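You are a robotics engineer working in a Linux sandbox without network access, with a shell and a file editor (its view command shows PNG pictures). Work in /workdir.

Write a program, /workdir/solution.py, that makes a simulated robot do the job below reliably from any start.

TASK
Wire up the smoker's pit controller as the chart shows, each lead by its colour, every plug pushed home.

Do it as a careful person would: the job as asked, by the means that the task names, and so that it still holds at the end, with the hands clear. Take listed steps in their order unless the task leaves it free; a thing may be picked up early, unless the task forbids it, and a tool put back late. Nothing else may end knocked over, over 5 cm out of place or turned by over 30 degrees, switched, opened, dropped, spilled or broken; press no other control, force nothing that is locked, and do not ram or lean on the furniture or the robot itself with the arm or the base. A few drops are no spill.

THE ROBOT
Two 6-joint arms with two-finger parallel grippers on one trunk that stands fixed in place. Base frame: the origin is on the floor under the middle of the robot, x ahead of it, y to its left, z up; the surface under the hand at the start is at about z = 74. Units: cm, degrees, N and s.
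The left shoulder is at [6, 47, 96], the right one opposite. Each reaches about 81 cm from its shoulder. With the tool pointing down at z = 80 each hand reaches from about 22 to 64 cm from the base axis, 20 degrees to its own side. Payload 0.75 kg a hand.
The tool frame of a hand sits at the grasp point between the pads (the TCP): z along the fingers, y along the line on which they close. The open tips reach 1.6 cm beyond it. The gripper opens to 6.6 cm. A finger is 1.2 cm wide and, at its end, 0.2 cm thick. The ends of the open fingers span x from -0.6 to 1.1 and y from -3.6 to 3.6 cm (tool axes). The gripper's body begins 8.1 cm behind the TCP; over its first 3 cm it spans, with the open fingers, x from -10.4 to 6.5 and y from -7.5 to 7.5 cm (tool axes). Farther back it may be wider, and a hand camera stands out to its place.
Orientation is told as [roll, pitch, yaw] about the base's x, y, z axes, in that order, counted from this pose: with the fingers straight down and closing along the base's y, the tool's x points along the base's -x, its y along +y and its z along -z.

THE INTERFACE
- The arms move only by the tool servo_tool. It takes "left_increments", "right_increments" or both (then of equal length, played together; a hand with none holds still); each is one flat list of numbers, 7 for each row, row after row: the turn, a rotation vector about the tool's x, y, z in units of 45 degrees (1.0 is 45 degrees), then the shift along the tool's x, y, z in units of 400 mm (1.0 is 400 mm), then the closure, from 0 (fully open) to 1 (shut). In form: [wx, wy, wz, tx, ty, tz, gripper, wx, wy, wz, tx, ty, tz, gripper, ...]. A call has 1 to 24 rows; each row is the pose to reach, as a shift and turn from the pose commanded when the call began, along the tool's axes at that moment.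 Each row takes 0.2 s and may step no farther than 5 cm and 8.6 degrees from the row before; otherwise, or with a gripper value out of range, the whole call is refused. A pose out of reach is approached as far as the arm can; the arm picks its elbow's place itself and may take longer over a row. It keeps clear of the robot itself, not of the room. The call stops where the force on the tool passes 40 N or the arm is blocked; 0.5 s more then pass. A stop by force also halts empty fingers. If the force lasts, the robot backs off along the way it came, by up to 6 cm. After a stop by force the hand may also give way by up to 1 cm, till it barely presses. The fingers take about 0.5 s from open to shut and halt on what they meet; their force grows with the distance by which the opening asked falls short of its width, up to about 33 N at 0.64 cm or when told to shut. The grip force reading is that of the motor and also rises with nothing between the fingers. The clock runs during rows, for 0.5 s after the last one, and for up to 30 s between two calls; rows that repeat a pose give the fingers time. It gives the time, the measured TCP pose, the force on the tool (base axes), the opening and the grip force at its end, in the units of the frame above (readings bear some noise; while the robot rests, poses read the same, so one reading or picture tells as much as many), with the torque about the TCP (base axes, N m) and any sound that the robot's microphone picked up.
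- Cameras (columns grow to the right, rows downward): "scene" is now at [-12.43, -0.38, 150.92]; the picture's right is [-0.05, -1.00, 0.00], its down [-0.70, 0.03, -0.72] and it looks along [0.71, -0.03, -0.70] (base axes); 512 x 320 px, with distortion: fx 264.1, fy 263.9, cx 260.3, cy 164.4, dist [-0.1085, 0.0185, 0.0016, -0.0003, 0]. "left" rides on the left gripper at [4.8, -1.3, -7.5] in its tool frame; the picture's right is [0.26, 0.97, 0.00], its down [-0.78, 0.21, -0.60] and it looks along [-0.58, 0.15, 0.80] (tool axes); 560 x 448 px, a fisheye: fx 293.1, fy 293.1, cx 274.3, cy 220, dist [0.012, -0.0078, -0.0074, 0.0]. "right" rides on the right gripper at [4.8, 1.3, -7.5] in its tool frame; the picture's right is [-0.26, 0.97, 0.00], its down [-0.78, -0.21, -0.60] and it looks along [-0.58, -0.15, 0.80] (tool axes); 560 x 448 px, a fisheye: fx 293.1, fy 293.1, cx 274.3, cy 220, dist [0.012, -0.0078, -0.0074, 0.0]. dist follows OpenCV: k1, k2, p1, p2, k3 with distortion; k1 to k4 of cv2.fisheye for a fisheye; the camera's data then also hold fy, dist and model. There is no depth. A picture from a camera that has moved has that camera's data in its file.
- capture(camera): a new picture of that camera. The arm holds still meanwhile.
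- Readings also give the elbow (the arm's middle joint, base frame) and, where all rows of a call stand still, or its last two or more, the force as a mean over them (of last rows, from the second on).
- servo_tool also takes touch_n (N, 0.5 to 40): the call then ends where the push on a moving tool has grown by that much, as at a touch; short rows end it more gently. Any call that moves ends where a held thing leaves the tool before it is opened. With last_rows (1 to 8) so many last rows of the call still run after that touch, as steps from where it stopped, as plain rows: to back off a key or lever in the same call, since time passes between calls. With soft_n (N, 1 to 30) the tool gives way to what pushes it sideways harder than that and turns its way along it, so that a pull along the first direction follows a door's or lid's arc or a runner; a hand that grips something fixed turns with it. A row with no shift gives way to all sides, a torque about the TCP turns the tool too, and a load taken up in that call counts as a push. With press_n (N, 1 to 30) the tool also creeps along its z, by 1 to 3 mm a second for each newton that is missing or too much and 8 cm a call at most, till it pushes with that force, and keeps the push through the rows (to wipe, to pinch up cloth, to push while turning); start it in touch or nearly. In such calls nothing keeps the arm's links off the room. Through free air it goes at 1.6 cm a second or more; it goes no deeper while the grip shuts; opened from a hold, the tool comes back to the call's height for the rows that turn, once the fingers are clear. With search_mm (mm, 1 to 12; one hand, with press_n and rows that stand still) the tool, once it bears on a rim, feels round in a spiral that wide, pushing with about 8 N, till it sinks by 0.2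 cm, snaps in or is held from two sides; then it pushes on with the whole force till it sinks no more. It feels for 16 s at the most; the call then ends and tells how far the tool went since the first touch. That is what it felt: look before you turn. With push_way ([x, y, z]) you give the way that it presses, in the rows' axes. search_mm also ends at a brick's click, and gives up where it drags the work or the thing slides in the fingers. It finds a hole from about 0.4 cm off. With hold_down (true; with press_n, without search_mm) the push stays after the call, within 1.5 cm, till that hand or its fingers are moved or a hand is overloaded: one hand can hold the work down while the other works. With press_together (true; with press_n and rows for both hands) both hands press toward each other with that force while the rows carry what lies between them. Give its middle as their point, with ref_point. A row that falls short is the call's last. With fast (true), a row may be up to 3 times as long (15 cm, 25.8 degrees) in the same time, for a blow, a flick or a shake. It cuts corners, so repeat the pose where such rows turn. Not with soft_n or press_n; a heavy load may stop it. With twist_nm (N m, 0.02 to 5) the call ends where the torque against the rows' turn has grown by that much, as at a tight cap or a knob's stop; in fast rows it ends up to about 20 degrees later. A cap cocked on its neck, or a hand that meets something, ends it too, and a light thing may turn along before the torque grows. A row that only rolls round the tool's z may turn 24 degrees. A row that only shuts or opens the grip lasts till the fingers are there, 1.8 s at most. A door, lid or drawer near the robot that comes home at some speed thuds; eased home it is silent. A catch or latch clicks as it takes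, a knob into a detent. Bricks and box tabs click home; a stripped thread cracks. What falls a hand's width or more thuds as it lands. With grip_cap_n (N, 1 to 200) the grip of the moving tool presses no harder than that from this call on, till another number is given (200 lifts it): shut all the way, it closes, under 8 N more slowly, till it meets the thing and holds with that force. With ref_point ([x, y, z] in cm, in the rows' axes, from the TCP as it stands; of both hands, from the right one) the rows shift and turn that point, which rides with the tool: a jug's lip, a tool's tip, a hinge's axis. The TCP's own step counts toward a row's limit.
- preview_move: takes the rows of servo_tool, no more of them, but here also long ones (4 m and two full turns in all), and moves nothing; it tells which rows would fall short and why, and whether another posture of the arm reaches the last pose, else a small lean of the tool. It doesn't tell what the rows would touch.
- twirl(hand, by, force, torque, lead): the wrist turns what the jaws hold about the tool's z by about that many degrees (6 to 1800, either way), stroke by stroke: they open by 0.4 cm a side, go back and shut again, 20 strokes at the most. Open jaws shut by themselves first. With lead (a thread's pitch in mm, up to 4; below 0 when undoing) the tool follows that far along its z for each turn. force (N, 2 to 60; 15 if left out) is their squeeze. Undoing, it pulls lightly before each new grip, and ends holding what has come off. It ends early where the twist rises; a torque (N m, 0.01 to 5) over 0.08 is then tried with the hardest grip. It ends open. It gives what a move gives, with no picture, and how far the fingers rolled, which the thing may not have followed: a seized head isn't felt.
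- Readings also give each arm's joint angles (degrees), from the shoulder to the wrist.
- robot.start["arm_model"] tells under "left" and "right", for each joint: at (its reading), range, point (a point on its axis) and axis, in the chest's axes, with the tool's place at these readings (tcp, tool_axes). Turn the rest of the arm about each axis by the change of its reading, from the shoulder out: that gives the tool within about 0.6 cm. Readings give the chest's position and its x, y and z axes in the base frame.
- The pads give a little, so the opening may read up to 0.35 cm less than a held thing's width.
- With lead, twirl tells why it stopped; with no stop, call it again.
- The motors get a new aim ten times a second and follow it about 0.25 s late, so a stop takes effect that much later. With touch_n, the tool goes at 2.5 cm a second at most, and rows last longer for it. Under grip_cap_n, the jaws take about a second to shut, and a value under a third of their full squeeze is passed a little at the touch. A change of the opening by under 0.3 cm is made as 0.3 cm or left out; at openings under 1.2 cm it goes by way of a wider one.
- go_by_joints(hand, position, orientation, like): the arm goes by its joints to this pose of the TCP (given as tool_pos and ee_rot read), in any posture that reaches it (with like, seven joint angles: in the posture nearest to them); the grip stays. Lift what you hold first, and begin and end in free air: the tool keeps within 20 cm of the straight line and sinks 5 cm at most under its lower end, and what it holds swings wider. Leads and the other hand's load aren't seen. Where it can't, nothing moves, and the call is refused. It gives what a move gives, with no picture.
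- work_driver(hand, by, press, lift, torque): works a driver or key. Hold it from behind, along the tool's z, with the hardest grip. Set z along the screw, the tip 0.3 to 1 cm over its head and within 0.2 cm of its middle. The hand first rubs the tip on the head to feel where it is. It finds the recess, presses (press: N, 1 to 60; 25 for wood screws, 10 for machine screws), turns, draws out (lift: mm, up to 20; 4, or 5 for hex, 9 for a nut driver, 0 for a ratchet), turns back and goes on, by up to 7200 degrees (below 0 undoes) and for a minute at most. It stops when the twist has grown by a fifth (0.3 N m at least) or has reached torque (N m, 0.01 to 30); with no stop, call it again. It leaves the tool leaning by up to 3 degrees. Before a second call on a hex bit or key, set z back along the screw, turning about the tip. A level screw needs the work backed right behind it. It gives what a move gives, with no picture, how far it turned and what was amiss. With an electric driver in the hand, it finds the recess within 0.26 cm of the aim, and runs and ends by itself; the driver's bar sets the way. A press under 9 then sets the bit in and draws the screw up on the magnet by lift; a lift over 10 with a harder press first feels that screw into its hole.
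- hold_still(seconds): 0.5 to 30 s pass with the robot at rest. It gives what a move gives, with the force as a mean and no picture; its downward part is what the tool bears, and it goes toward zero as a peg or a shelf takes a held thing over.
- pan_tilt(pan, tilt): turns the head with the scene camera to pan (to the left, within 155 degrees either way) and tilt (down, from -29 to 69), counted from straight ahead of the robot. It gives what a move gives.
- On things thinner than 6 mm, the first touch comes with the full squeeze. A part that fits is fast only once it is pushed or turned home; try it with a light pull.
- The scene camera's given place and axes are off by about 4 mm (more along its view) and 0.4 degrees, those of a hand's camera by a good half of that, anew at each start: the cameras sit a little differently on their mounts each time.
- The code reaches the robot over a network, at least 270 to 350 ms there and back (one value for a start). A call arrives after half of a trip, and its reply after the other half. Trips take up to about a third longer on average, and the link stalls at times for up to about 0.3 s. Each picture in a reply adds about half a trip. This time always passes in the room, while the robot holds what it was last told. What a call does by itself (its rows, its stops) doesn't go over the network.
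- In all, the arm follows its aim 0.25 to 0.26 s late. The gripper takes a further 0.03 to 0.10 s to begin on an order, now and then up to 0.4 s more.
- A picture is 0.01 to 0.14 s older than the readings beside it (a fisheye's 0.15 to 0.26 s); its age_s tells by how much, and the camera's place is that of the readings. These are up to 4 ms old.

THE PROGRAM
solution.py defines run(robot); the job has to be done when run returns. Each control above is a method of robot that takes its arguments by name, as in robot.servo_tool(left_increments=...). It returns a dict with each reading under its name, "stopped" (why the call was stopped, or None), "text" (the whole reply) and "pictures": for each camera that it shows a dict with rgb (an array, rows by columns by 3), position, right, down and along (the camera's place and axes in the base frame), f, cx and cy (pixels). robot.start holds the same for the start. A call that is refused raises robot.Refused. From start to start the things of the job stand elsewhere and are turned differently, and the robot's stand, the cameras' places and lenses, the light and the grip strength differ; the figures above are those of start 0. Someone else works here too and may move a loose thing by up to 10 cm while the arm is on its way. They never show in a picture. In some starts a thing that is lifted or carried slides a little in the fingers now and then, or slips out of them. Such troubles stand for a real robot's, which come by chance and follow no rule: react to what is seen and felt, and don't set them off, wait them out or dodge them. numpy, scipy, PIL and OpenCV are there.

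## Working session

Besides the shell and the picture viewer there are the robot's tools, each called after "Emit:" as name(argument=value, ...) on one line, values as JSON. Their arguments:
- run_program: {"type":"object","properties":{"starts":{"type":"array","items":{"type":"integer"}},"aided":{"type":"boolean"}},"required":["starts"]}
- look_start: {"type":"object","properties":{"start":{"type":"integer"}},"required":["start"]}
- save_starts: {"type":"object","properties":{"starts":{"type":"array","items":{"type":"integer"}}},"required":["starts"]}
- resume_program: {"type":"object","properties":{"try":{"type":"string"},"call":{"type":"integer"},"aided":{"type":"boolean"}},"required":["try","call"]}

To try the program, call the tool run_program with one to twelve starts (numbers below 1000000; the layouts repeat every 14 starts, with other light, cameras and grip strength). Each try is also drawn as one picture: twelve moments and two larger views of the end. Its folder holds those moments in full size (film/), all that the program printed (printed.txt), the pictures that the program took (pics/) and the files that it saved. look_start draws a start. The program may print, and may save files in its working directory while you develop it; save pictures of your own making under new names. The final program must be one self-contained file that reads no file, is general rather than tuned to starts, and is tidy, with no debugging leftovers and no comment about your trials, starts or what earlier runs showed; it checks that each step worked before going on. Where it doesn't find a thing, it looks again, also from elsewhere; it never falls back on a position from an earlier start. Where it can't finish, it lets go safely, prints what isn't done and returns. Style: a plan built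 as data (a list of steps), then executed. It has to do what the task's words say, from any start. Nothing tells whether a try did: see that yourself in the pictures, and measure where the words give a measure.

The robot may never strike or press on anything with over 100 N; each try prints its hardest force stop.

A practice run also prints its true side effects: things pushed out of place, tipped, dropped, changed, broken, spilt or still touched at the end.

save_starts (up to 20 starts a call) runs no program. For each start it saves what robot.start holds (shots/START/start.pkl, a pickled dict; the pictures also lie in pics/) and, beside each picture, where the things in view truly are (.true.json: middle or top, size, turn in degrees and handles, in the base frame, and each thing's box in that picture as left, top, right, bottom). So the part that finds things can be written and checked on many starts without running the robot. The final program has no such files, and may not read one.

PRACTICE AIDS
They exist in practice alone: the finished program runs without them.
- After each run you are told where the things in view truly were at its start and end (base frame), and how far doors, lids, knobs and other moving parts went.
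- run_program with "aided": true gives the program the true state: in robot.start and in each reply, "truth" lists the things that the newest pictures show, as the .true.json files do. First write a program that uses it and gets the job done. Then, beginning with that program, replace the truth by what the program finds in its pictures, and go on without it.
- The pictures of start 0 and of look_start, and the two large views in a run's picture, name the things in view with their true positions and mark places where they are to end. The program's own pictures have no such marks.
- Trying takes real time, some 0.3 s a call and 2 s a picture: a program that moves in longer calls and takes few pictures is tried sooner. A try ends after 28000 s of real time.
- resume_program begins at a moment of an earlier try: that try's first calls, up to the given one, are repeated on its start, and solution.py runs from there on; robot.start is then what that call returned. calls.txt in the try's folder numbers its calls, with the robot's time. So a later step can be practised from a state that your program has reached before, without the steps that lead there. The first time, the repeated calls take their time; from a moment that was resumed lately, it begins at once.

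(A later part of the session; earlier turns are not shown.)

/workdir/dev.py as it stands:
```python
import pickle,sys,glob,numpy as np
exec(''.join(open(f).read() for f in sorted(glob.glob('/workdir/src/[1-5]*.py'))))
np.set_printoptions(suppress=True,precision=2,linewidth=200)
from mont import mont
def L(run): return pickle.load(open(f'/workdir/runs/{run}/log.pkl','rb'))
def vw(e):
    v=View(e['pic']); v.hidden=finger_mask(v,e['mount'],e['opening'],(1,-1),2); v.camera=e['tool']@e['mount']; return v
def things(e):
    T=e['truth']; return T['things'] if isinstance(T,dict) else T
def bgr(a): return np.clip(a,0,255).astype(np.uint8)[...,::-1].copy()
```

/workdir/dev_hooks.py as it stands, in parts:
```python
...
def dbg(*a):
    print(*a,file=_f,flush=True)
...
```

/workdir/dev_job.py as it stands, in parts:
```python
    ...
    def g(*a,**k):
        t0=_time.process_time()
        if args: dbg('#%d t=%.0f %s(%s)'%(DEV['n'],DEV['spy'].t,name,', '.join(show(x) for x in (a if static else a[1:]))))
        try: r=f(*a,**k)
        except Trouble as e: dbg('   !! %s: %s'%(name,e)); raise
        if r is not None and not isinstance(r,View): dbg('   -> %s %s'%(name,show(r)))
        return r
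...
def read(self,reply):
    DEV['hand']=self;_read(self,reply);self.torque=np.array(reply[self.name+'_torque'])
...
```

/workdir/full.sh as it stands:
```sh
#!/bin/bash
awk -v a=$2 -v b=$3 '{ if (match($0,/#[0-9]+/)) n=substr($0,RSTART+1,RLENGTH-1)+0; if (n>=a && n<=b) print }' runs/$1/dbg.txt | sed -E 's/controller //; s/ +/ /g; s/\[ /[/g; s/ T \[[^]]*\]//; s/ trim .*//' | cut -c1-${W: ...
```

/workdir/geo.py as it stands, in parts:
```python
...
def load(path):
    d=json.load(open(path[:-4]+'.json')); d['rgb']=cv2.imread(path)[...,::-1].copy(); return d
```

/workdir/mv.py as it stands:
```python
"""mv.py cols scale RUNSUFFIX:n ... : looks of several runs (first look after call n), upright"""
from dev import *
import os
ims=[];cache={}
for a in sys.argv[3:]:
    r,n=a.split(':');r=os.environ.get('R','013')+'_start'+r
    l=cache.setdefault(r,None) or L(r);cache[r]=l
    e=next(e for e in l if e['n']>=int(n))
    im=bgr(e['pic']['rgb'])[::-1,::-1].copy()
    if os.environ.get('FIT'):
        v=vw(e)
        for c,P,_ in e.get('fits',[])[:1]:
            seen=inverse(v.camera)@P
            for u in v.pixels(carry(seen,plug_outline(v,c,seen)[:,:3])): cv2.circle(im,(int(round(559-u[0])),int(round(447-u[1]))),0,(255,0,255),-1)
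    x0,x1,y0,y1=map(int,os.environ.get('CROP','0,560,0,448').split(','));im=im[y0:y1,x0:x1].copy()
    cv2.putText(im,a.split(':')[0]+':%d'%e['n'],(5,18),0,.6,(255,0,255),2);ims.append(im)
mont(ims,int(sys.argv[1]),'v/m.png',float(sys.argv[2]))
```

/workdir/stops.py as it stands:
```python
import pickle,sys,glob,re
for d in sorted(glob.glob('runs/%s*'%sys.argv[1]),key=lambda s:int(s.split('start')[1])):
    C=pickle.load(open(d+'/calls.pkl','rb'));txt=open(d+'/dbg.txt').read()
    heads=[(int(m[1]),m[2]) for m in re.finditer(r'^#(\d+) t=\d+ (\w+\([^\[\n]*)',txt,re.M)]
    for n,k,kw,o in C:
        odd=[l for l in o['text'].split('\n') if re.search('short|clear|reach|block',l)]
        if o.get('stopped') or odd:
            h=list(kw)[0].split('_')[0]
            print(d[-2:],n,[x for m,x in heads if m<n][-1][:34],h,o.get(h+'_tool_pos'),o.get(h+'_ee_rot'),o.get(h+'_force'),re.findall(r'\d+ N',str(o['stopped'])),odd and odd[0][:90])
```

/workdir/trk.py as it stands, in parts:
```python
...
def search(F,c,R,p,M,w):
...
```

```bash
cd /workdir; ls runs | grep 018; python3 sm.py 018; python3 stops.py 018 | cut -c1-170
```

```text
018_start112
018_start113
018_start114
018_start115
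018_start116
018_start117
018_start118
018_start119
018_start121
018_start122
018_start124
018_start125
112 PART#37:lhplhpwwi+i+ bluC#122:lhpi+ redC#164:lhpi+ greD#206:lhp^wi-----!dlhp!lhp!lhp!lhp!lhp!lhp!lhp!lhp!lhp!lhp! greC#483:lhpi~!dlhp!lhp!lhp!lhp!lhp!lhp!lhp!lhp!lhp!lhp! yelC#720:lhlhlhp!l(POP)!! yelD#752:l!! blaC#756:lhp^i+ blaD#794:lhp^i+ || redD#857:l! LAY_OUT#876:T(POP)wi+ redD#913:lhpi+ yelD#956:lhpi+ yelC#994:lhp^i+ greD#1035:lhpi+ greC#1093:lhp!lhp^dhp!lhpdhp^i+
113 bluD#39:lhpi+ bluC#77:lhpi+ redD#118:lhpi+ redC#155:lhpi+ greD#195:lhpdhpwi+ greC#255:lhpdhpi+ yelC#323:lhpi+ yelD#363:lhp^i+ blaC#406:lhp^i~!dlhpi+ blaD#478:lhpi+ ||
114 bluD#39:lhpi+ bluC#77:lhpi+ redD#120:lhpi+ redC#158:lhpi+ greD#199:lhp^dhpwi+ greC#269:lhp^dhpi+ yelC#338:lhplhp!lhpdhpi+ yelD#430:lhp^i+ blaC#472:lhp^i+ blaD#519:lhp^i+ ||
115 bluD#40:lhpi+ bluC#83:lhpi+ redD#137:lhpi+ redC#180:lhpi+ greD#222:lhp^dhpwi+ greC#291:lhp!lhp^dhp^i+ yelC#377:lhp^i+ yelD#417:lhp^i+ blaC#461:lhpi+ blaD#501:lhpi+ ||
116 bluD#40:lhpi+ bluC#83:lhpi+ redD#142:lhpwi+ redC#196:lhpi+ greD#238:lhp^dhpwi+ greC#304:lhpdhpi+ yelC#373:lhpi+ yelD#412:lhp^i+ blaC#455:lhpi+ blaD#496:lhpi+ ||
117 bluD#40:lhpi+ bluC#79:lhplhpdhpi+ redD#164:lhpwi+ redC#205:lhpi+ greD#246:lhp^wi+ greC#298:lhpi+ yelC#342:lhpi+ yelD#380:lhpi+ blaC#421:lhp^i+ blaD#465:lhpi-=!T+ ||
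118 bluD#39:lhpi+ bluC#85:lhpi+ redC#126:lhpi+ redD#164:lhpi+ greD#203:lhp^dhpdhpwi+ greC#289:lhp^dhpi+ yelC#356:lhpi+ yelD#396:lhp^i+ blaC#441:lhpi-~!dlhpi+ blaD#552:lhpi+ ||
119 bluD#39:lhpi+ bluC#81:lhpi+ redD#122:lhpwi+ redC#162:lhpi+ greD#202:lhpdhpwi-=!T+ greC#296:lhpi+ yelC#340:lhpi+ yelD#380:lhp^i+ blaC#423:lhp^i+ blaD#468:lhp^i+ ||
121 PART#37:lhplhpwwi+i+ bluC#122:lhpi+ redC#167:lhpi+ greD#207:lhpdhpwi+ greC#270:lhp^dhp^i+ yelC#338:lhpi+ yelD#377:lhp^i+ blaC#420:lhp^i+ blaD#461:lhpi+ ||
122 bluD#39:lhpi+ bluC#81:lhpi+ redD#123:lhpi+ redC#159:lhpi+ greD#198:lhp^dhpwi+ greC#262:lhp^dhpi+ yelC#330:lhhpi+ yelD#380:lhp!lhp^dhp^i+ blaC#463:lhpi+ blaD#502:lhp!lhp^dhpi+ ||
124 bluD#39:lhpi+ bluC#77:lhpi+ redD#118:lhpi+ redC#157:lhp!lhpdhpi+ greD#237:lhp^dhp!lhpdhpwi+ greC#341:lhp^i+ yelC#386:lhp^i+ yelD#430:lhp!lhp^dhpi-=!T+ blaC#525:lhpi+ blaD#562:lhp^i+ ||
125 bluD#40:lhpi+ bluC#81:lhpi+ redD#130:lhpwi+ redC#170:lhpi+ greD#212:lhp^dhpwi+ greC#280:lhpdhpi+ yelC#346:lhp^i+ yelD#389:lhp^i+ blaC#431:lhp^i+ blaD#478:lhp^i+ ||
12 223 lift(left:green:hub MEAT,  left [42.82, -8.71, 85.33] [66.0, -84.3, -71.0] [-5.4, 18.2, 7.1] [] left hand out of reach, approached as far as the arm can: row 12 (r
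12 508 lay_down(left:green:controller MEA left [49.26, 3.94, 88.96] [6.3, -13.4, -2.4] [-4.1, 4.7, 1.4] [] left hand out of reach, approached as far as the arm can: row 4
12 513 let_go(left:green:controller MEAT) left [52.39, 5.94, 82.27] [6.9, -11.7, -5.5] [-4.3, 2.7, 2.1] [] left hand out of reach, approached as far as the arm can: row 3
12 752 survey(left, 36) left [51.77, 31.72, 79.3] [12.6, -20.9, 14.1] [-6.0, 2.6, 1.2] ['58 N'] []
12 753 survey(left, 36) left [51.44, 31.75, 79.25] [13.0, -20.7, 13.8] [-6.8, 3.9, -1.2] ['40 N'] []
14 425 push_home(left:yellow:controller P left [46.94, -1.05, 79.81] [-0.7, -37.6, 0.0] [8.0, -8.4, -1.1] ['40 N'] []
15 368 push_home(left:green:controller ME left [51.82, 0.85, 79.19] [-3.1, -29.8, 2.4] [10.1, -14.7, 3.6] ['40 N'] []
17 498 push_home(right:black:blower FAN) right [52.69, -14.71, 80.02] [0.8, -14.2, -0.1] [-1.1, -0.8, 6.0] ['40 N'] []
17 500 push_home(right:black:blower FAN) right [52.9, -14.69, 80.03] [1.3, -14.4, -0.3] [-1.4, -1.0, 4.4] ['40 N'] []
19 271 push_home(left:green:hub MEAT) left [52.81, 16.69, 79.72] [-1.4, -15.1, 2.1] [3.7, -4.0, 6.2] ['40 N'] []
22 321 push_home(right:green:controller M right [52.0, -4.96, 79.98] [0.4, -26.6, 0.4] [0.4, -1.2, -1.2] ['40 N'] []
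22 454 push_home(left:yellow:hub PIT) left [51.56, 16.07, 79.8] [-0.2, -32.6, -0.2] [-1.8, 0.5, 4.2] ['40 N'] []
24 424 push_home(left:yellow:controller P left [52.48, 4.85, 79.82] [0.9, -38.9, 2.4] [-8.6, 11.5, 0.7] ['40 N'] []
24 501 push_home(left:yellow:hub PIT) left [52.39, 22.34, 79.92] [1.8, -30.7, 2.0] [-6.0, 4.9, 1.3] ['40 N'] []
```

```bash
cd /workdir && ./full.sh 018_start112 212 245 | grep -v -E "  fit" | cut -c1-400 | head -70; python3 - <<'E'
import pickle
C=pickle.load(open('/workdir/runs/018_start112/calls.pkl','rb'))
for n,k,kw,o in C:
    if k=='servo_tool' and 'left_increments' in kw and (218<=n<=232 or n%60==0 or n in(508,513,750,751,752,753,754,755)): print(n,len(kw['left_increments'])//7,o['left_tool_pos'],o['left_ee_rot'],o['left_joint angles'])
    if n in (223,508,513): print([l for l in o['text'].split('\n') if 'reach' in l])
E
```

```text
 #213 look left jump [-0.07 0.03 0.04 -0.12 -0.1 -0.05]
 measured green 115/117 [-10.59 -13.34 -3.85] [0. 0. -19.] None
 -> examine [-10.59 -13.34 -3.85] [0. 0. -19.]
 -> choose [left [-11.41 -13.06 -2.36] [-180. 42. 161.] hold0.0 None]
#213 t=427 pick(left, green, [-10.59 -13.34 -3.85] [0. 0. -19.], [-11.41 -13.06 -2.36] [-180. 42. 161.], hold0.0)
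 #215 look left jump [-0.07 0. 0.07 -0.06 -0.06 0.06]
 fit green [0.04 -0.01 -0.01 0.53 -0.28 -0.52] 57/68 [-10.55 -13.36 -3.86] [0.5 -0.3 -19.6] None
 #216 creep err [0.16 0.15 -0.07] F [-6.8 13. 5.3]
 #217 creep err [0.18 0.21 -0.04] F [-7.1 13. 4.9]
 #218 fingers 2.4 -> 2.40 F [-2.4 5.6 1.4] q [65. 62. 53. -48. 43. 74.]
 #219 creep err [0.12 0.07 0.08] F [-4.4 10. 5. ]
 #220 creep err [0.07 0.11 -0.05] F [-5.6 15.6 6.6]
 #221 fingers 0.0 -> 1.20 F [-6.3 14.3 5.7] q [65. 63. 53. -48. 42. 74.]
#221 t=441 lift(left:green:hub MEAT, [-10.59 -13.34 -3.85] [0. 0. -19.])
 crossed True
 #223 ['left hand out of reach, approached as far as the arm can: row 12 (row 12: joint 2 at its end (1 is at the shoulder); short by 0.5 cm and 5.0 degrees)']
 contact ('green', 'blue', 1.25) 5.8125
#224 t=449 tow(left:green:hub MEAT, 20)
#231 t=474 insert(left:green:hub MEAT)
 #233 creep err [-0.58 -0.17 -0.5 ] F [-9.1 6.6 3.6]
 #234 look left jump [0.02 -0.05 0.05 -0.01 -0.03 0.19]
 fit green [-0.01 0.02 -0. 0.13 -0.44 -0.7 ] 40/48 [-5.83 17.17 -0.58] [2.8 7.6 -1.6] None
 fit green [-0.01 0.02 -0.01 0.13 -0.53 -0.7 ] 40/48 [-5.83 17.17 -0.59] [2.8 7.5 -1.6] None
 fit green [0. 0.03 -0.02 -0.02 34.2 -0.76] 40/48 [-5.81 17.18 -0.6 ] [2.8 7.3 -1.6] None
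 fit green [-0.51 0.08 0.48 0.04 10.71 -0.26] 27/93 [-6.48 17.25 -0.8 ] [4.7 -51.1 -5. ] None
 fit green [-0.15 0.11 -0.22 0.14 17.77 0.81] 22/59 [-6.07 17.27 -0.66] [6. 55.7 4.2] None
 #235 creep err [-0.3 -0.13 -0.38] F [-8.1 6. 3.2]
 #236 creep err [-0.27 -0.13 -0.25] F [-8.1 7.3 2.9]
 #237 look left jump [-0.03 -0. 0.03 0.02 0.02 0.07]
 fit green [-0.02 0.02 0.01 -0.06 -0.44 -0.7 ] 38/48 [-4.24 17.23 -0.26] [2.4 8. -0.2] None
 fit green [-0.02 0.02 0.01 -0.06 -0.49 -0.7 ] 38/48 [-4.24 17.23 -0.26] [2.4 8. -0.2] None
 fit green [0. 0.02 0. -0.19 34.22 -0.68] 37/48 [-4.22 17.23 -0.27] [2.5 7.7 -0.2] None
 fit green [-0.51 0.08 0.44 0.04 8.35 -0.19] 24/88 [-4.85 17.3 -0.51] [4.5 -53.1 -3.5] None
 fit green [-0.15 0.11 -0.2 0.12 17.9 0.93] 22/57 [-4.47 17.33 -0.33] [5.9 56.2 5.6] None
 #238 creep err [-0.22 -0.08 -0.17] F [-7.4 6.3 4. ]
 #239 creep err [-0.18 -0.03 -0.11] F [-8.6 6.7 3. ]
 #240 creep err [-0.18 0.02 -0.13] F [-8.1 4.7 3.4]
 #241 creep err [-0.18 -0.15 -0.1 ] F [-9. 6.6 2.8]
 #242 creep err [-0.24 0.04 -0.09] F [-8.9 6.1 2.8]
#242 t=490 push_home(left:green:hub MEAT)
 #243 lean 8 F [-6.8 -0.5 2.2] tip [0.09 -0.08 -0.87] 
 #244 lean -2 F [-7.7 5.8 2.2] tip [-0.31 0.09 -1.47] 
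 -> push_home False
 #245 look left jump [-0.02 0.03 0.02 -0.04 0.24 0.03]
 fit green [-0.04 0.02 0.01 -0.09 0.42 -0.19] 32/47 [-2.87 17.36 -0.32] [8.7 25. 2.1] None
 fit green [-0.08 0.01 0.03 -0.09 0.62 -0.11] 34/48 [-2.89 17.35 -0.29] [8.7 25.2 2.2] None
 fit green [-0.04 0.02 0.05 -0.12 35.35 -0.11] 34/48 [-2.88 17.36 -0.31] [8.7 25. 2.1] None
 fit green [-0.39 0.07 0.45 0.05 0.39 -0.42] 20/89 [-3.43 17.43 -0.3 ] [11.7 -44.1 -9.9] None
 fit green [-0.06 0.11 -0.2 0.1 17.58 0.89] 21/56 [-3.03 17.47 -0.4 ] [27.2 70.3 24.7] None
#245 t=495 withdraw(left:green:hub MEAT)
120 11 [30.15, 46.97, 96.17] [1.2, -0.6, -0.5] [1.0, -19.3, 0.0, 129.0, -1.3, 69.7, 0.9]
180 3 [40.87, 28.64, 76.06] [2.4, -17.9, -18.0] [31.0, 24.9, 0.0, 123.9, -24.0, 15.6, 35.7]
218 3 [43.03, -8.08, 77.29] [3.5, -43.1, -22.4] [64.8, 62.1, 0.0, 53.4, -47.7, 43.0, 73.6]
219 3 [42.95, -8.18, 76.77] [3.3, -43.1, -22.8] [64.8, 62.6, 0.0, 53.4, -47.9, 42.3, 73.7]
220 3 [42.9, -8.14, 76.09] [3.6, -42.9, -23.1] [64.9, 63.3, 0.0, 53.3, -48.3, 42.0, 74.0]
221 3 [42.88, -8.2, 76.1] [3.1, -43.0, -22.4] [64.9, 63.4, 0.0, 53.2, -48.3, 42.0, 74.5]
222 6 [41.2, -8.03, 79.63] [3.3, -43.1, -22.8] [66.4, 57.1, 0.0, 58.8, -48.2, 43.3, 75.0]
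223 16 [42.82, -8.71, 85.33] [66.0, -84.3, -71.0] [72.6, 70.3, 0.0, 48.2, -98.9, 69.3, 114.4]
['left hand out of reach, approached as far as the arm can: row 12 (row 12: joint 2 at its end (1 is at the shoulder); short by 0.5 cm and 5.0 degrees)']
224 9 [44.13, -9.6, 90.58] [85.8, -84.2, -90.9] [71.6, 67.4, 0.0, 44.7, -98.8, 68.2, 107.9]
225 5 [45.25, -10.5, 94.73] [46.3, -77.3, -51.7] [70.7, 65.1, 0.0, 35.3, -85.1, 65.0, 88.2]
226 24 [36.94, 19.66, 99.34] [16.0, -44.9, 0.4] [62.1, 7.4, 0.0, 106.3, -50.7, 70.3, 89.0]
227 24 [33.92, 50.23, 102.15] [8.3, -34.6, 21.6] [10.8, -31.1, 0.0, 133.3, -30.6, 56.0, 47.4]
228 6 [33.8, 54.18, 102.07] [9.9, -34.7, 22.5] [0.8, -31.4, 0.0, 133.8, -28.6, 52.3, 39.0]
229 24 [37.72, 23.41, 86.74] [7.0, -35.7, -5.9] [51.2, 10.0, 0.0, 126.2, -56.6, 36.5, 92.3]
230 5 [37.05, 23.55, 83.28] [5.6, -34.6, -5.2] [51.2, 14.4, 0.0, 128.6, -63.4, 32.0, 101.7]
231 8 [44.62, 22.58, 80.53] [5.1, -34.4, -4.7] [42.8, 25.9, 0.0, 115.5, -63.1, 27.9, 94.3]
232 5 [46.61, 22.41, 79.48] [5.3, -34.2, -5.2] [40.9, 29.4, 0.0, 111.5, -62.4, 26.8, 91.4]
240 3 [50.32, 22.09, 79.96] [5.3, -33.9, -4.0] [38.1, 32.7, 0.0, 103.2, -53.9, 28.7, 80.6]
300 3 [50.21, 22.04, 79.99] [5.0, -32.5, -3.7] [37.9, 32.6, 0.0, 102.5, -49.8, 29.2, 76.6]
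360 5 [33.25, 26.6, 80.8] [-5.7, -19.2, -60.4] [28.1, 11.8, 0.0, 133.1, 35.8, 26.2, -64.5]
480 3 [32.9, 27.76, 78.27] [-5.7, -19.5, -59.9] [26.3, 15.5, 0.0, 135.7, 45.9, 21.8, -76.6]
508 24 [49.26, 3.94, 88.96] [6.3, -13.4, -2.4] [49.4, 65.7, 0.0, 14.1, -14.1, 95.5, 45.8]
['left hand out of reach, approached as far as the arm can: row 4 (row 4: the arm is stretched; short by 0.8 cm and 1.0 degrees)']
513 16 [52.39, 5.94, 82.27] [6.9, -11.7, -5.5] [45.6, 71.0, 0.0, 16.1, -12.7, 88.5, 40.6]
['left hand out of reach, approached as far as the arm can: row 3 (row 3: joint 2 at its end (1 is at the shoulder); short by 1.5 cm and 3.0 degrees)']
540 3 [37.38, 25.48, 76.22] [1.5, -28.4, -71.6] [24.4, 24.3, 0.0, 130.4, 78.6, 19.7, -121.1]
600 3 [48.78, 8.52, 76.9] [2.1, -32.9, 31.8] [52.9, 59.6, 0.0, 54.7, -35.5, 69.0, 99.3]
660 3 [49.94, 10.1, 77.31] [2.4, -29.0, 36.6] [49.8, 59.9, 0.0, 52.0, -30.7, 71.7, 97.7]
750 3 [50.78, 33.96, 76.15] [9.5, -23.6, 19.6] [26.0, 36.7, 0.0, 101.3, -39.1, 39.0, 77.8]
751 7 [52.28, 30.78, 78.86] [11.5, -21.9, 13.1] [28.5, 36.8, 0.0, 93.5, -33.0, 45.9, 66.3]
752 12 [51.77, 31.72, 79.3] [12.6, -20.9, 14.1] [27.8, 35.8, 0.0, 94.3, -32.2, 47.6, 65.8]
753 13 [51.44, 31.75, 79.25] [13.0, -20.7, 13.8] [28.1, 35.6, 0.0, 94.8, -32.4, 47.8, 65.9]
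754 13 [30.26, 46.74, 95.94] [1.1, -0.3, -0.7] [1.5, -18.7, 0.0, 129.0, -1.2, 69.4, 1.2]
900 3 [49.7, 13.53, 79.87] [2.0, -20.5, -1.9] [42.8, 41.9, 0.0, 79.8, -20.8, 45.8, 54.2]
1020 3 [49.56, 9.2, 80.02] [1.9, -32.7, -1.1] [49.4, 44.4, 0.0, 78.7, -39.1, 42.2, 74.9]
1080 3 [50.04, 22.02, 80.01] [1.5, -32.2, -1.7] [37.0, 31.8, 0.0, 103.9, -48.4, 26.1, 76.5]
```

```bash
cd /workdir && python3 - <<'E'
import pickle,numpy as np
C=pickle.load(open('/workdir/runs/018_start112/calls.pkl','rb'))
for n,k,kw,o in C:
    if n in (223,): print(o['text']);print(o.keys())
s=pickle.load(open('shots/0/start.pkl','rb'))
for h in('left','right'):print(s['arm_model'][h]['range'])
E
for s in 114 115 122 124 117; do echo == $s; grep -E -B22 "!! (pick|check)" runs/018_start$s/dbg.txt | grep -E "measured|pick|  fit|fingers|creep" | cut -c1-150 | sed -E 's/ +/ /g; s/ T \[.*//'; done
```

```text
time: 446.3
left_tool_pos: [42.82, -8.71, 85.33]
left_ee_rot: [66.0, -84.3, -71.0]
left_force: [-5.4, 18.2, 7.1]
left_torque: [-0.04, 0.22, -0.19]
left_opening: 1.2
left_grip_force: 33.1
left_joint angles: [72.6, 70.3, 0.0, 48.2, -98.9, 69.3, 114.4]
left_elbow: [15.1, 18.1, 100.51]
left hand out of reach, approached as far as the arm can: row 12 (row 12: joint 2 at its end (1 is at the shoulder); short by 0.5 cm and 5.0 degrees)
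right_tool_pos: [29.41, -46.64, 96.16]
right_ee_rot: [-2.3, 0.2, 3.7]
right_force: [2.3, 0.2, -1.6]
right_torque: [0.04, 0.02, -0.01]
right_opening: 6.58
right_grip_force: 0.1
right_joint angles: [2.8, -20.3, 0.0, 129.9, -2.5, 70.5, -0.1]
right_elbow: [1.21, -47.19, 126.21]
left joints allow a turn about the tool's z of: [290.0, -60.0]
chest position: [-0.01, 0.01, 95.99]
chest axes: [[1.0, 0.0, 0.0], [0.0, 1.0, 0.0], [0.0, 0.0, 1.0]]
head pan, tilt: [0.0, 50.0]
dict_keys(['stopped', 'text', 'time', 'left_tool_pos', 'left_ee_rot', 'left_force', 'left_torque', 'left_opening', 'left_grip_force', 'left_joint angles', 'left_elbow', 'left hand out of reach, approached as far as the arm can', 'right_tool_pos', 'right_ee_rot', 'right_force', 'right_torque', 'right_opening', 'right_grip_force', 'right_joint angles', 'right_elbow', "left joints allow a turn about the tool's z of", 'chest position', 'chest axes', 'head pan, tilt'])
[[-175.0, 175.0], [-104.0, 70.0], [0.0, 0.0], [2.0, 178.0], [-175.0, 175.0], [-105.0, 126.0], [-175.0, 175.0]]
[[-175.0, 175.0], [-104.0, 70.0], [0.0, 0.0], [2.0, 178.0], [-175.0, 175.0], [-105.0, 126.0], [-175.0, 175.0]]
== 114
 #355 fingers 2.6 -> 2.58 F [0.4 1. 1. ] q [ 47. 35. 110. -57. 43. 122.]
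 measured yellow 86/125 [-6.38 30.12 -3.85] [ 0. 0. 29.1] None
#362 t=735 pick(left, yellow, [-6.38 30.12 -3.85] [ 0. 0. 29.1], [-6.35 30.14 -1.93] [ 180. 26. -150.9], hold0.4)
 fit yellow [ 0.02 0.05 -0.01 0.9 -0.25 0.88] 58/75 [-6.39 30.17 -3.86] [ 0.9 -0.3 30. ] None
 #365 creep err [ 0.13 -0.16 0.01] F [-6.5 6.7 5.3]
 #366 creep err [ 0.19 -0.16 0.25] F [-4.6 4.5 5.8]
 #367 fingers 2.4 -> 2.36 F [-2.2 2.4 2.2] q [ 43. 31. 110. -43. 40. 104.]
 #368 creep err [ 0.2 -0.09 0.15] F [-2.6 2.9 6.6]
 #369 creep err [ 0.15 -0.2 0.11] F [-4.9 6. 7.5]
 #370 creep err [ 0.16 -0.18 0.09] F [ 1. -1.2 6.2]
 #371 fingers 0.0 -> 0.00 F [-1. 1.6 3.1] q [ 43. 33. 110. -44. 38. 106.]
 !! pick: the fingers missed the yellow plug
== 115
 measured green 55/121 [-15.72 20.84 -3.85] [ 0. 0. 148.3] None
#301 t=606 pick(left, green, [-15.72 20.84 -3.85] [ 0. 0. 148.3], [-15.81 20.89 -2.3 ] [180. 18. 148.3], hold0.0)
 fit green [-0.09 -0.06 -0.02 -0.7 -0.02 0.71] 33/60 [-15.61 20.85 -3.87] [ -0.7 -0. 149. ] None
 #304 creep err [ 0.24 -0.14 0.08] F [-5.2 4.3 5. ]
 #305 creep err [ 0.25 -0.23 0.11] F [-3.4 2.4 4.2]
 #306 fingers 2.4 -> 2.42 F [-3.5 2.2 2.7] q [ 39. 25. 120. -8. 17. 18.]
 #307 creep err [ 0.3 -0.34 0.3 ] F [0.6 0.1 6.2]
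 #308 creep err [ 0.41 -0.39 0.79] F [-4.2 2.3 19.2]
 #309 fingers 0.0 -> 0.00 F [ 1. 2.9 13.7] q [ 39. 25. 120. -11. 15. 21.]
 !! pick: the fingers missed the green plug
== 122
 measured yellow 92/121 [-17.57 25.87 -3.85] [ 0. 0. 20.] None
#386 t=808 pick(left, yellow, [-17.57 25.87 -3.85] [ 0. 0. 20.], [-18.02 25.7 -2.29] [-180. 30. -160.], hold0.0)
 fit yellow [-0.02 0.06 -0.02 0.25 0.62 0.55] 52/72 [-17.61 25.92 -3.87] [ 0.3 0.6 20.5] None
 #389 creep err [ 0.07 -0.1 0.05] F [-5.1 7.8 4. ]
 #390 creep err [ 0.16 -0.21 0.08] F [-2. 2.5 5.1]
 #391 fingers 2.4 -> 2.39 F [-1.9 3.1 3.8] q [ 56. 29. 117. -53. 38. 117.]
 #392 creep err [ 0.23 -0.36 0.41] F [-4.9 3.2 10.9]
 #393 creep err [ 0.35 -0.44 0.94] F [-8.7 5.6 24.4]
 #394 fingers 0.0 -> 0.00 F [-5. 6.8 20. ] q [ 56. 29. 117. -55. 38. 119.]
 !! pick: the fingers missed the yellow plug
 measured black 95/128 [-12.36 -28.42 -3.85] [ 0. 0. 14.8] None
#510 t=1059 pick(right, black, [-12.36 -28.42 -3.85] [ 0. 0. 14.8], [-12.46 -28.44 -2.3 ] [-180. 18. -165.2], hold0.0)
 fit black [ 0.12 0. -0.01 -0.12 0.39 -0.18] 43/60 [-12.25 -28.38 -3.86] [-0.1 0.4 14.6] None
 #513 creep err [ 0.01 -0.02 0.02] F [-7. -3.9 4.9]
 #514 creep err [0.14 0.11 0.14] F [-4.4 -1.9 3.8]
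 #515 fingers 2.4 -> 2.39 F [0.7 0.5 0.5] q [ 22. 21. 127. -10. 15. 16.]
 #516 creep err [0.37 0.24 0.34] F [-7.8 -3.7 10.4]
 #517 creep err [0.45 0.26 0.85] F [-10.2 -4.2 24.3]
 #518 fingers 0.0 -> 0.00 F [-8. -4.8 21.9] q [ 22. 22. 127. -12. 12. 19.]
 !! pick: the fingers missed the black plug
== 124
 measured red 109/130 [-10.02 10.04 -3.85] [ 0. 0. -36.1] None
#165 t=309 pick(left, red, [-10.02 10.04 -3.85] [ 0. 0. -36.1], [-10.31 10.25 -2.28] [-180. 26. 143.9], hold0.0)
 fit red [ 0.03 0.03 0.01 1.53 -0.61 -0.25] 58/62 [-9.98 10.04 -3.84] [ 1.5 -0.6 -36.4] None
 #168 creep err [-0.01 0.15 0.02] F [ 2.4 -2.7 4.6]
 #169 creep err [-0.15 0.26 -0.17] F [-2.6 4.1 5.4]
 #170 fingers 2.4 -> 2.38 F [-5.9 8.9 4.7] q [ 46. 38. 96. -18. 25. 26.]
 #171 creep err [ 0.08 -0.03 0.42] F [-6.3 8.6 10.6]
 #172 creep err [ 0.36 -0.44 0.95] F [-10.9 12.1 16.1]
 #173 fingers 0.0 -> 0.00 F [-3.7 3. 11.3] q [ 47. 39. 95. -19. 23. 27.]
 !! pick: the fingers missed the red plug
 #259 creep err [ 0.11 -0.01 0.12] F [-2.5 -4.1 3.2]
 #260 fingers 2.4 -> 2.38 F [0.5 1.1 0.2] q [ 59. 47. 76. -13. 33. 29.]
 measured green 134/134 [-15.88 3.01 -3.67] [68.4 3.6 76.3] None
#266 t=513 pick(left, green, [-15.88 3.01 -3.67] [-18. 3.6 76.3], [-16.31 3.24 -2.22] [-161.8 9.7 -99.3], hold0.0)
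 fit green [-0.07 0.06 -0.01 0.36 0.11 2.75] 50/60 [-15.95 2.96 -3.69] [-17.5 4.6 78.9] None
 #270 creep err [ 0.1 -0.15 0.27] F [-8.2 13.1 3.3]
 #271 creep err [ 0.06 -0.08 0. ] F [-8.1 14.5 2.8]
 #272 fingers 2.4 -> 2.40 F [-1.1 -0.2 2.5] q [ 61. 51. 67. -24. 63. 157.]
 #273 creep err [ 0.11 -0.37 0.39] F [-6.6 9.2 4.9]
 #274 creep err [ 0.19 -0.4 0.9 ] F [-2.4 1.4 9.3]
 #275 fingers 0.0 -> 0.00 F [-1.7 2. 8. ] q [ 61. 51. 67. -24. 62. 157.]
 !! pick: the fingers missed the green plug
 measured yellow 102/125 [-8.23 30.54 -3.88] [ 8.4 -1. 55.3] None
#436 t=884 pick(left, yellow, [-8.23 30.54 -3.88] [ 8.4 -1. 55.3], [-8.33 29.99 -2.35] [ 170.3 30.7 -129.5], hold0.0)
 fit yellow [-0.02 0.04 -0.02 0.94 -0.16 0.9 ] 45/72 [-8.27 30.55 -3.9 ] [ 9.3 -1.3 56.2] None
 #439 creep err [ 0.14 -0.12 0.13] F [-10.1 8.5 3.7]
 #440 creep err [ 0.11 -0.06 0.22] F [-7.1 6.7 4.6]
 #441 fingers 2.4 -> 2.38 F [-3.7 2.7 4.2] q [ 37. 42. 91. -37. 67. 114.]
 #442 creep err [ 0.07 -0.07 0.14] F [-8.4 6.7 7.6]
 #443 creep err [ 0.11 -0.05 0.64] F [-7.8 4.8 14.7]
 #444 fingers 0.0 -> 0.00 F [-4.3 2.8 12.9] q [ 37. 43. 90. -38. 66. 115.]
 !! pick: the fingers missed the yellow plug
== 117
```

```bash
cd /workdir && R=018 FIT=1 CROP=130,430,180,448 python3 mv.py 4 1.3 114:364 115:303 122:388 122:512 124:167 124:268 124:438 114:347
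```

```text
(no output)
```

View /workdir/v/m.png

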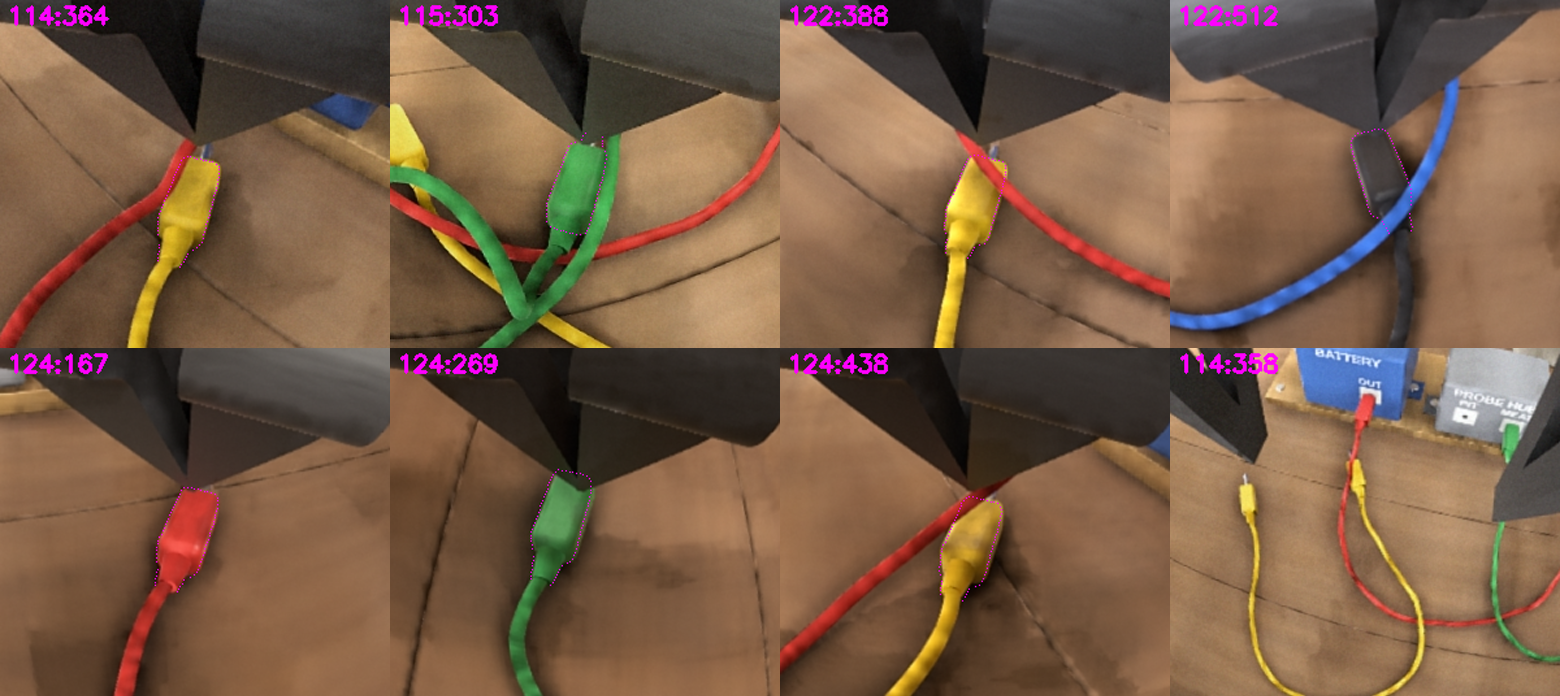

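```bash
cd /workdir && cat > fin.py <<'E'
"""fin.py RUN : last gap seen at each socket, pops heard after the last snap"""
import sys,re,glob
for d in sorted(glob.glob('runs/%s*'%sys.argv[1]),key=lambda s:int(s.split('start')[1])):
    G={};cur=None;last=None
    for l in open(d+'/dbg.txt'):
        m=re.match(r'#(\d+) t=\d+ gap_at\((\w+), (.*)\)',l)
        if m: cur=m[3];G[cur]=(None,int(m[1]))
        m=re.match(r'\s+-> gap_at (\S+)',l)
        if m: G[cur]=(float(m[1]),G[cur][1])
        if 'heard' in l: last=re.search(r'heard: ([^\']*)',l)[1]
    print(d.split('start')[1],' '.join('%s'%(g[0],) for s,g in sorted(G.items())),'| blower at',G['blower FAN'][1],'| last sound',last,'|',open(d+'/printed.txt').read().count('Not done'))
E
python3 fin.py 018; ./full.sh 018_start124 172 182 | grep -E "locate|measured"; R=018 python3 mv.py 4 0.7 113:520 116:536 117:524 124:607
```

```text
112 0.09 -0.04 0.02 0.24 0.03 0.09 0.15 0.06 0.01 0.04 | blower at 1255 | last sound snap | 0
113 0.03 -0.18 -0.04 -0.1 -0.01 0.04 0.04 -0.03 0.01 0.05 | blower at 519 | last sound snap | 0
114 0.26 -0.06 0.03 -0.07 0.03 0.08 0.03 0.11 -0.01 0.13 | blower at 577 | last sound snap | 0
115 0.07 -0.06 -0.01 -0.09 -0.01 0.09 -0.0 0.1 0.08 0.03 | blower at 541 | last sound snap | 0
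116 0.04 -0.07 0.02 -0.04 0.07 0.04 0.04 -0.02 0.02 0.0 | blower at 535 | last sound snap | 0
117 0.08 -0.23 0.13 -0.19 0.09 0.0 0.03 -0.1 -0.02 -0.01 | blower at 523 | last sound snap | 0
118 0.04 -0.17 -0.01 -0.2 0.06 0.11 0.07 0.29 -0.02 -0.02 | blower at 593 | last sound snap | 0
119 -0.0 -0.18 -0.01 -0.37 0.03 0.1 0.02 -0.06 -0.02 -0.0 | blower at 509 | last sound snap | 0
121 0.1 -0.09 0.0 -0.08 0.06 0.02 0.03 -0.03 0.01 -0.03 | blower at 503 | last sound snap | 0
122 0.06 0.07 0.0 -0.06 0.09 0.02 0.08 -0.03 0.03 -0.01 | blower at 584 | last sound snap | 0
124 0.11 -0.06 0.01 0.04 0.09 0.1 0.2 -0.02 0.02 0.11 | blower at 606 | last sound snap | 0
125 0.05 -0.13 0.01 -0.1 0.11 0.15 0.05 -0.01 0.0 0.08 | blower at 524 | last sound snap | 0
#175 t=326 locate(red, POWER, [])
 -> locate [-9.6 9.28 -3.85] [0. 0. -48.]
```

View /workdir/v/m.png

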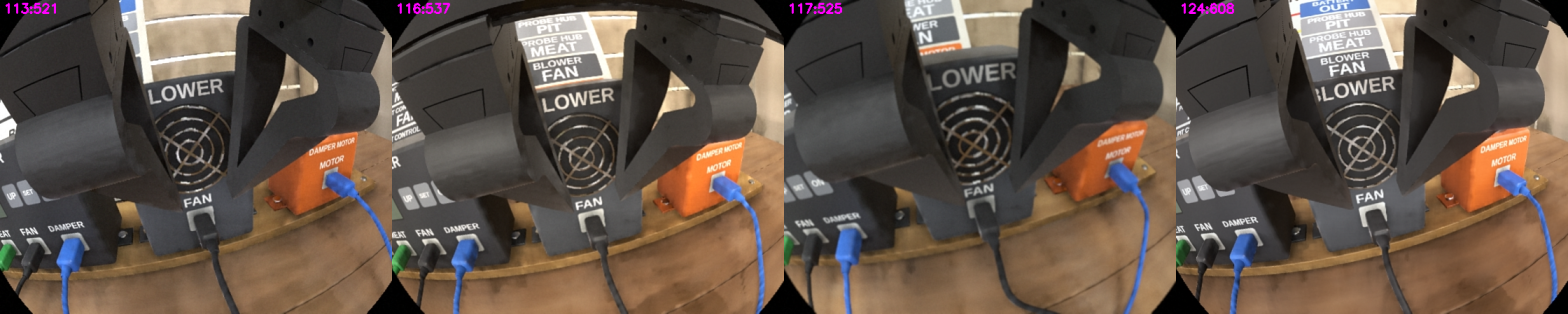

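View /workdir/runs/018_start115/film.png

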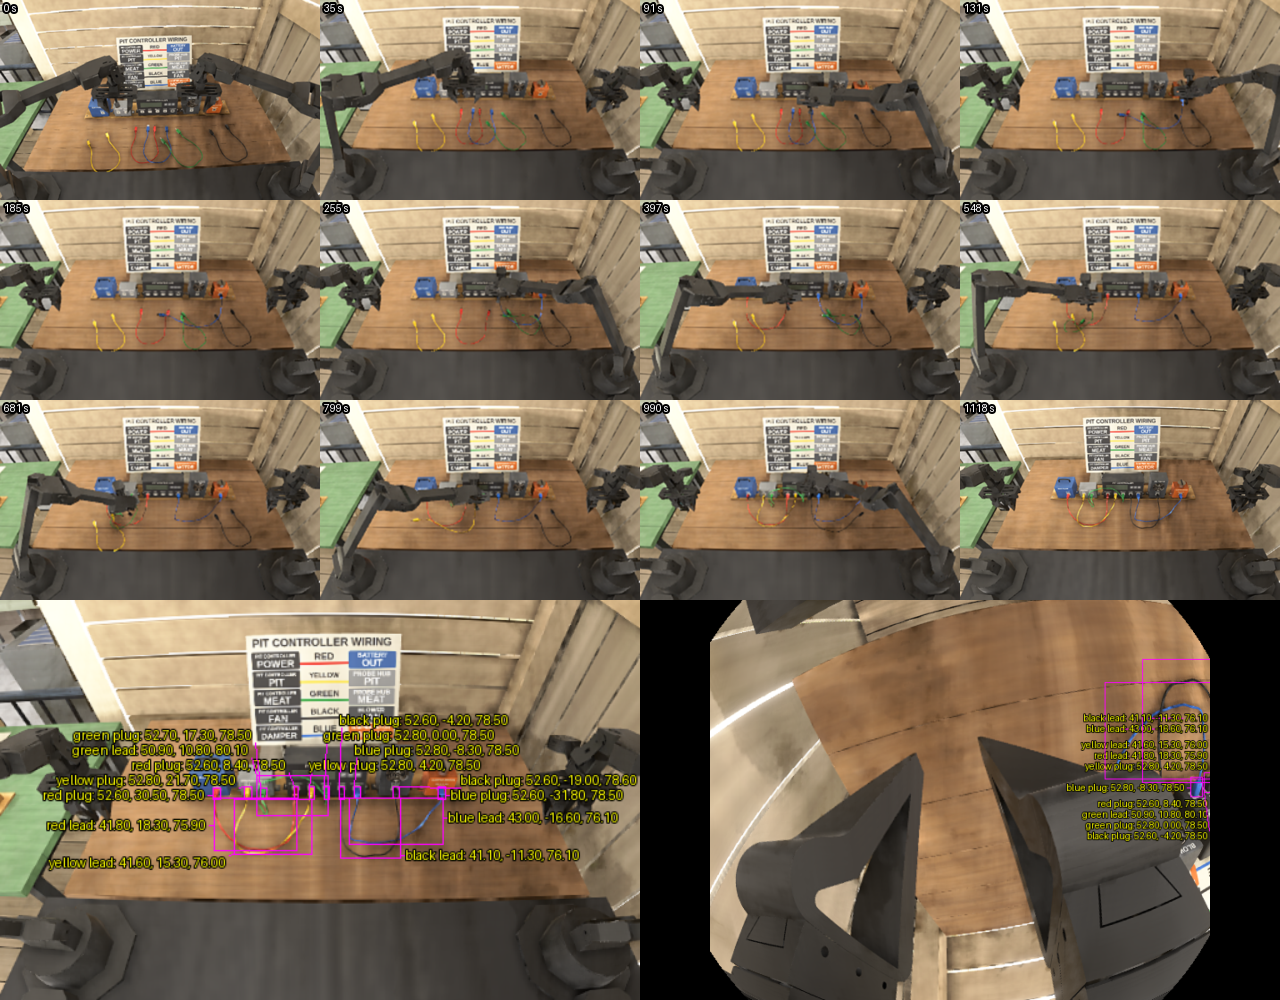

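```bash
cd /workdir && cat > an27.py <<'E'
import sys,re,glob
for d in sorted(glob.glob('runs/%s*'%sys.argv[1]),key=lambda s:int(s.split('start')[1])):
    G={};cur=None
    for l in open(d+'/dbg.txt'):
        m=re.match(r'#(\d+) t=\d+ gap_at\((\w+), (.*)\)',l)
        if m: cur=m[2][:3]+' '+m[3];n=m[1]
        m=re.match(r'\s+-> gap_at (\S+)',l)
        if m: G.setdefault(cur,[]).append('%s@%s'%(m[1],n))
    for k,g in G.items():
        if max(float(x.split('@')[0]) for x in g)>=.15: print(d.split('start')[1],k,g)
E
python3 an27.py 018; python3 an27.py 015; ./full.sh 015_start47 576 596 | grep -v -E "creep" | head -30; ./full.sh 015_start70 666 688 | grep -v creep | head -30
```

```text
112 red controller POWER ['0.05@201', '0.06@842', '0.04@876', '0.15@1266']
112 bla controller FAN ['0.08@792', '0.17@840', '0.24@1259']
114 red battery OUT ['-0.03@156', '0.26@594']
118 blu damper MOTOR ['-0.04@83', '0.29@591']
119 gre hub MEAT ['0.50@278', '-0.01@294', '-0.02@522']
124 red controller POWER ['0.17@232', '0.20@617']
124 yel hub PIT ['0.52@505', '0.11@520', '0.11@621']
125 yel controller PIT ['0.16@387', '0.15@532']
45 red controller POWER ['0.04@242', '0.18@646', '0.14@677', '0.09@819', '0.11@835']
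45 yel controller PIT ['0.02@445', '0.07@447', '0.05@501', '0.04@644', '0.16@715', '0.15@833']
47 blu damper MOTOR ['-0.08@77', '0.37@555', '0.43@576', '-0.01@643', '-0.03@645']
47 red battery OUT ['0.10@201', '0.25@574', '0.25@664']
47 red controller POWER ['0.11@240', '0.25@568', '0.24@658']
47 bla controller FAN ['0.11@514', '0.18@561', '0.08@651']
48 gre controller MEAT ['0.03@352', '0.04@576', '0.24@690']
48 yel controller PIT ['0.11@440', '0.15@578', '0.17@692']
52 red battery OUT ['0.17@136', '0.18@513', '0.16@607']
52 yel controller PIT ['0.22@323', '0.04@338', '0.03@340', '0.02@374', '0.08@504', '0.01@598']
54 red controller POWER ['0.07@227', '0.13@578', '0.16@650']
54 yel controller PIT ['0.10@427', '0.09@575', '0.17@647']
65 gre controller MEAT ['0.16@332', '0.16@579', '0.14@647']
70 blu damper MOTOR ['-0.06@119', '0.18@645', '0.21@734']
70 blu controller DAMPER ['0.05@187', '0.74@649', '0.76@666', '0.13@732', '0.13@738']
70 bla controller FAN ['0.20@541', '0.14@543', '0.14@576', '0.07@651', '0.02@740']
 #576 look left jump [-0.08 0. -0.02 -0.04 -0.01 -0.04]
 fit red [-0.25 -0.03 -0.01 1.28 0.23 0.73] 55/55 [-1.65 30.47 -0.01] [1.3 0.2 0.7] true [52.4, 35.5, 78.5] -179 tilt 0 mine [52.0, 35.5, 78.2]
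 fit red [0.55 -0.03 -0.01 1.27 0.83 0.85] 57/57 [-1.65 30.47 -0.01] [1.3 0.8 0.9] true [52.4, 35.5, 78.5] -179 tilt 0 mine [52.0, 35.5, 78.2]
 -> gap_at 0.25
#576 t=1208 plug_in(blue, damper MOTOR)
#576 t=1208 gap_at(blue, damper MOTOR)
 #579 look right jump [0.04 0.01 0.03 -0.02 0.04 -0.11]
 fit blue [-0.55 0.07 -0.01 4.85 0.31 1.36] 17/52 [-1.95 -31.93 -0.01] [4.8 0.2 1.4] true [52.4, -26.7, 78.5] -8 tilt -1 mine [52.6, -27.4, 78.2]
 fit blue [0.37 0.24 -0.04 3.76 0.03 -3.57] 27/52 [-1.83 -31.76 -0.04] [3.8 0.1 -3.6] true [52.4, -26.7, 78.5] -8 tilt -1 mine [52.7, -27.2, 78.1]
 -> gap_at 0.43
#579 t=1216 take_hold(blue, damper MOTOR, 0.43)
 #587 fingers 0.0 -> 1.49 F [-8.8 -4.2 7.5] q [30. 30. 111. -74. 20. 98.]
 -> take_hold right:blue:damper MOTOR
#587 t=1230 push_home(right:blue:damper MOTOR)
 #588 lean 8 F [-16.8 -5.1 5. ] tip [1.05 0.04 -0.08] 
 #589 lean 14 F [-11.8 -1.3 1.8] tip [1.4 -0. -0.06] 
 #590 lean 19 F [-29.9 -6. 9.2] tip [1.5 0.01 -0.09] 
 #591 ['stopped in row 9 (right hand): the force on the tool passed its limit at 42 N (the readings are from after the stop); the commanded pose is now the measured one']
 #591 lean 24 F [-7.7 -2.4 7.4] tip [1.5 -0.03 -0.09] STOP
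 #592 lean 29 F [-26.3 1.2 2.6] tip [1.55 -0. -0.06] 
 #593 lean 36 F [-35.1 -0.3 4.5] tip [1.6 -0.01 -0.03] 
 #594 lean -2 F [-9.7 -3.6 6. ] tip [1.54 -0.07 -0.02] 
#594 t=1251 withdraw(right:blue:damper MOTOR)
 #595 ['heard: pop']
 !! push_home: the blue plug sticks in damper MOTOR
#595 t=1254 put_away(right:blue:damper MOTOR)
#595 t=1254 lay_down(right:blue:damper MOTOR, [-16. -38.5 -3.85] [0. 0. -40.], [-0.75 0. 1.52] [180. 38. 180.])
 #666 look left jump [-0.06 0.05 0.04 -0.07 0.03 0.03]
 fit red [-0.11 -0.01 -0.01 -0.39 0. 1.05] 59/59 [-1.51 30.49 -0.01] [-0.4 0. 1. ] true [52.6, 35.5, 78.4] 1 tilt -2 mine [52.6, 35.0, 78.4]
 fit red [0.69 -0.01 -0.01 -0.31 0.15 1.13] 60/60 [-1.51 30.49 -0.01] [-0.3 0.2 1.1] true [52.6, 35.5, 78.4] 1 tilt -2 mine [52.6, 35.0, 78.4]
 -> gap_at 0.11
#666 t=1415 plug_in(blue, DAMPER)
#666 t=1415 gap_at(blue, DAMPER)
 #669 look right jump [0.03 -0.04 0.1 0.14 0.11 -0.06]
 fit blue [-0.3 -0.12 0.01 9.66 0.67 1. ] 29/63 [-1.7 -8.52 0.01] [9.7 0.6 1.1] true [52.0, -3.5, 78.5] 3 tilt 1 mine [52.3, -3.5, 78.5]
 fit blue [0.04 -0.15 0.02 4.52 3.77 3.36] 62/63 [-2.16 -8.55 0.02] [4.6 3.6 3.5] true [52.0, -3.5, 78.5] 3 tilt 1 mine [51.8, -3.5, 78.5]
 -> gap_at 0.76
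#669 t=1424 take_hold(blue, DAMPER, 0.76)
 #677 fingers 0.0 -> 1.50 F [-10.2 -12.6 2.7] q [52. 57. 55. -34. 53. 65.]
 -> take_hold right:blue:DAMPER
#677 t=1438 push_home(right:blue:DAMPER)
 #678 lean 8 F [-11.2 -6.3 0.5] tip [0.9 0.01 -0.19] {'pop': 1} 
 #679 lean 14 F [-16.6 -5.5 2. ] tip [1.08 0.07 -0.2 ] {'pop': 1} 
 #680 lean 19 F [-8. 11.2 3.6] tip [1.46 0.03 -0.18] {'pop': 1} 
 #681 lean 24 F [-29.8 -7.9 3.7] tip [1.51 0.07 -0.17] {'pop': 1} 
 #682 lean 29 F [-20.2 10.1 7.7] tip [1.56 0.13 -0.16] {'pop': 1} 
 #683 ['stopped in row 3 (right hand): the force on the tool passed its limit at 40 N (the readings are from after the stop); the commanded pose is now the measured one']
 #683 lean 36 F [-1.5 -0.1 4.2] tip [1.56 0.07 -0.18] {'pop': 1} STOP
 #684 lean -2 F [-5.6 -7.9 1. ] tip [1.51 0.05 -0.17] {'pop': 1} 
#684 t=1459 withdraw(right:blue:DAMPER)
 #685 ['heard: pop']
 !! push_home: the blue plug sticks in DAMPER
#685 t=1462 put_away(right:blue:DAMPER)
#685 t=1462 lay_down(right:blue:DAMPER, [-16. -5.5 -3.85] [0. 0. 40.], [-0.49 0. 1.56] [180. 30. 180.])
```

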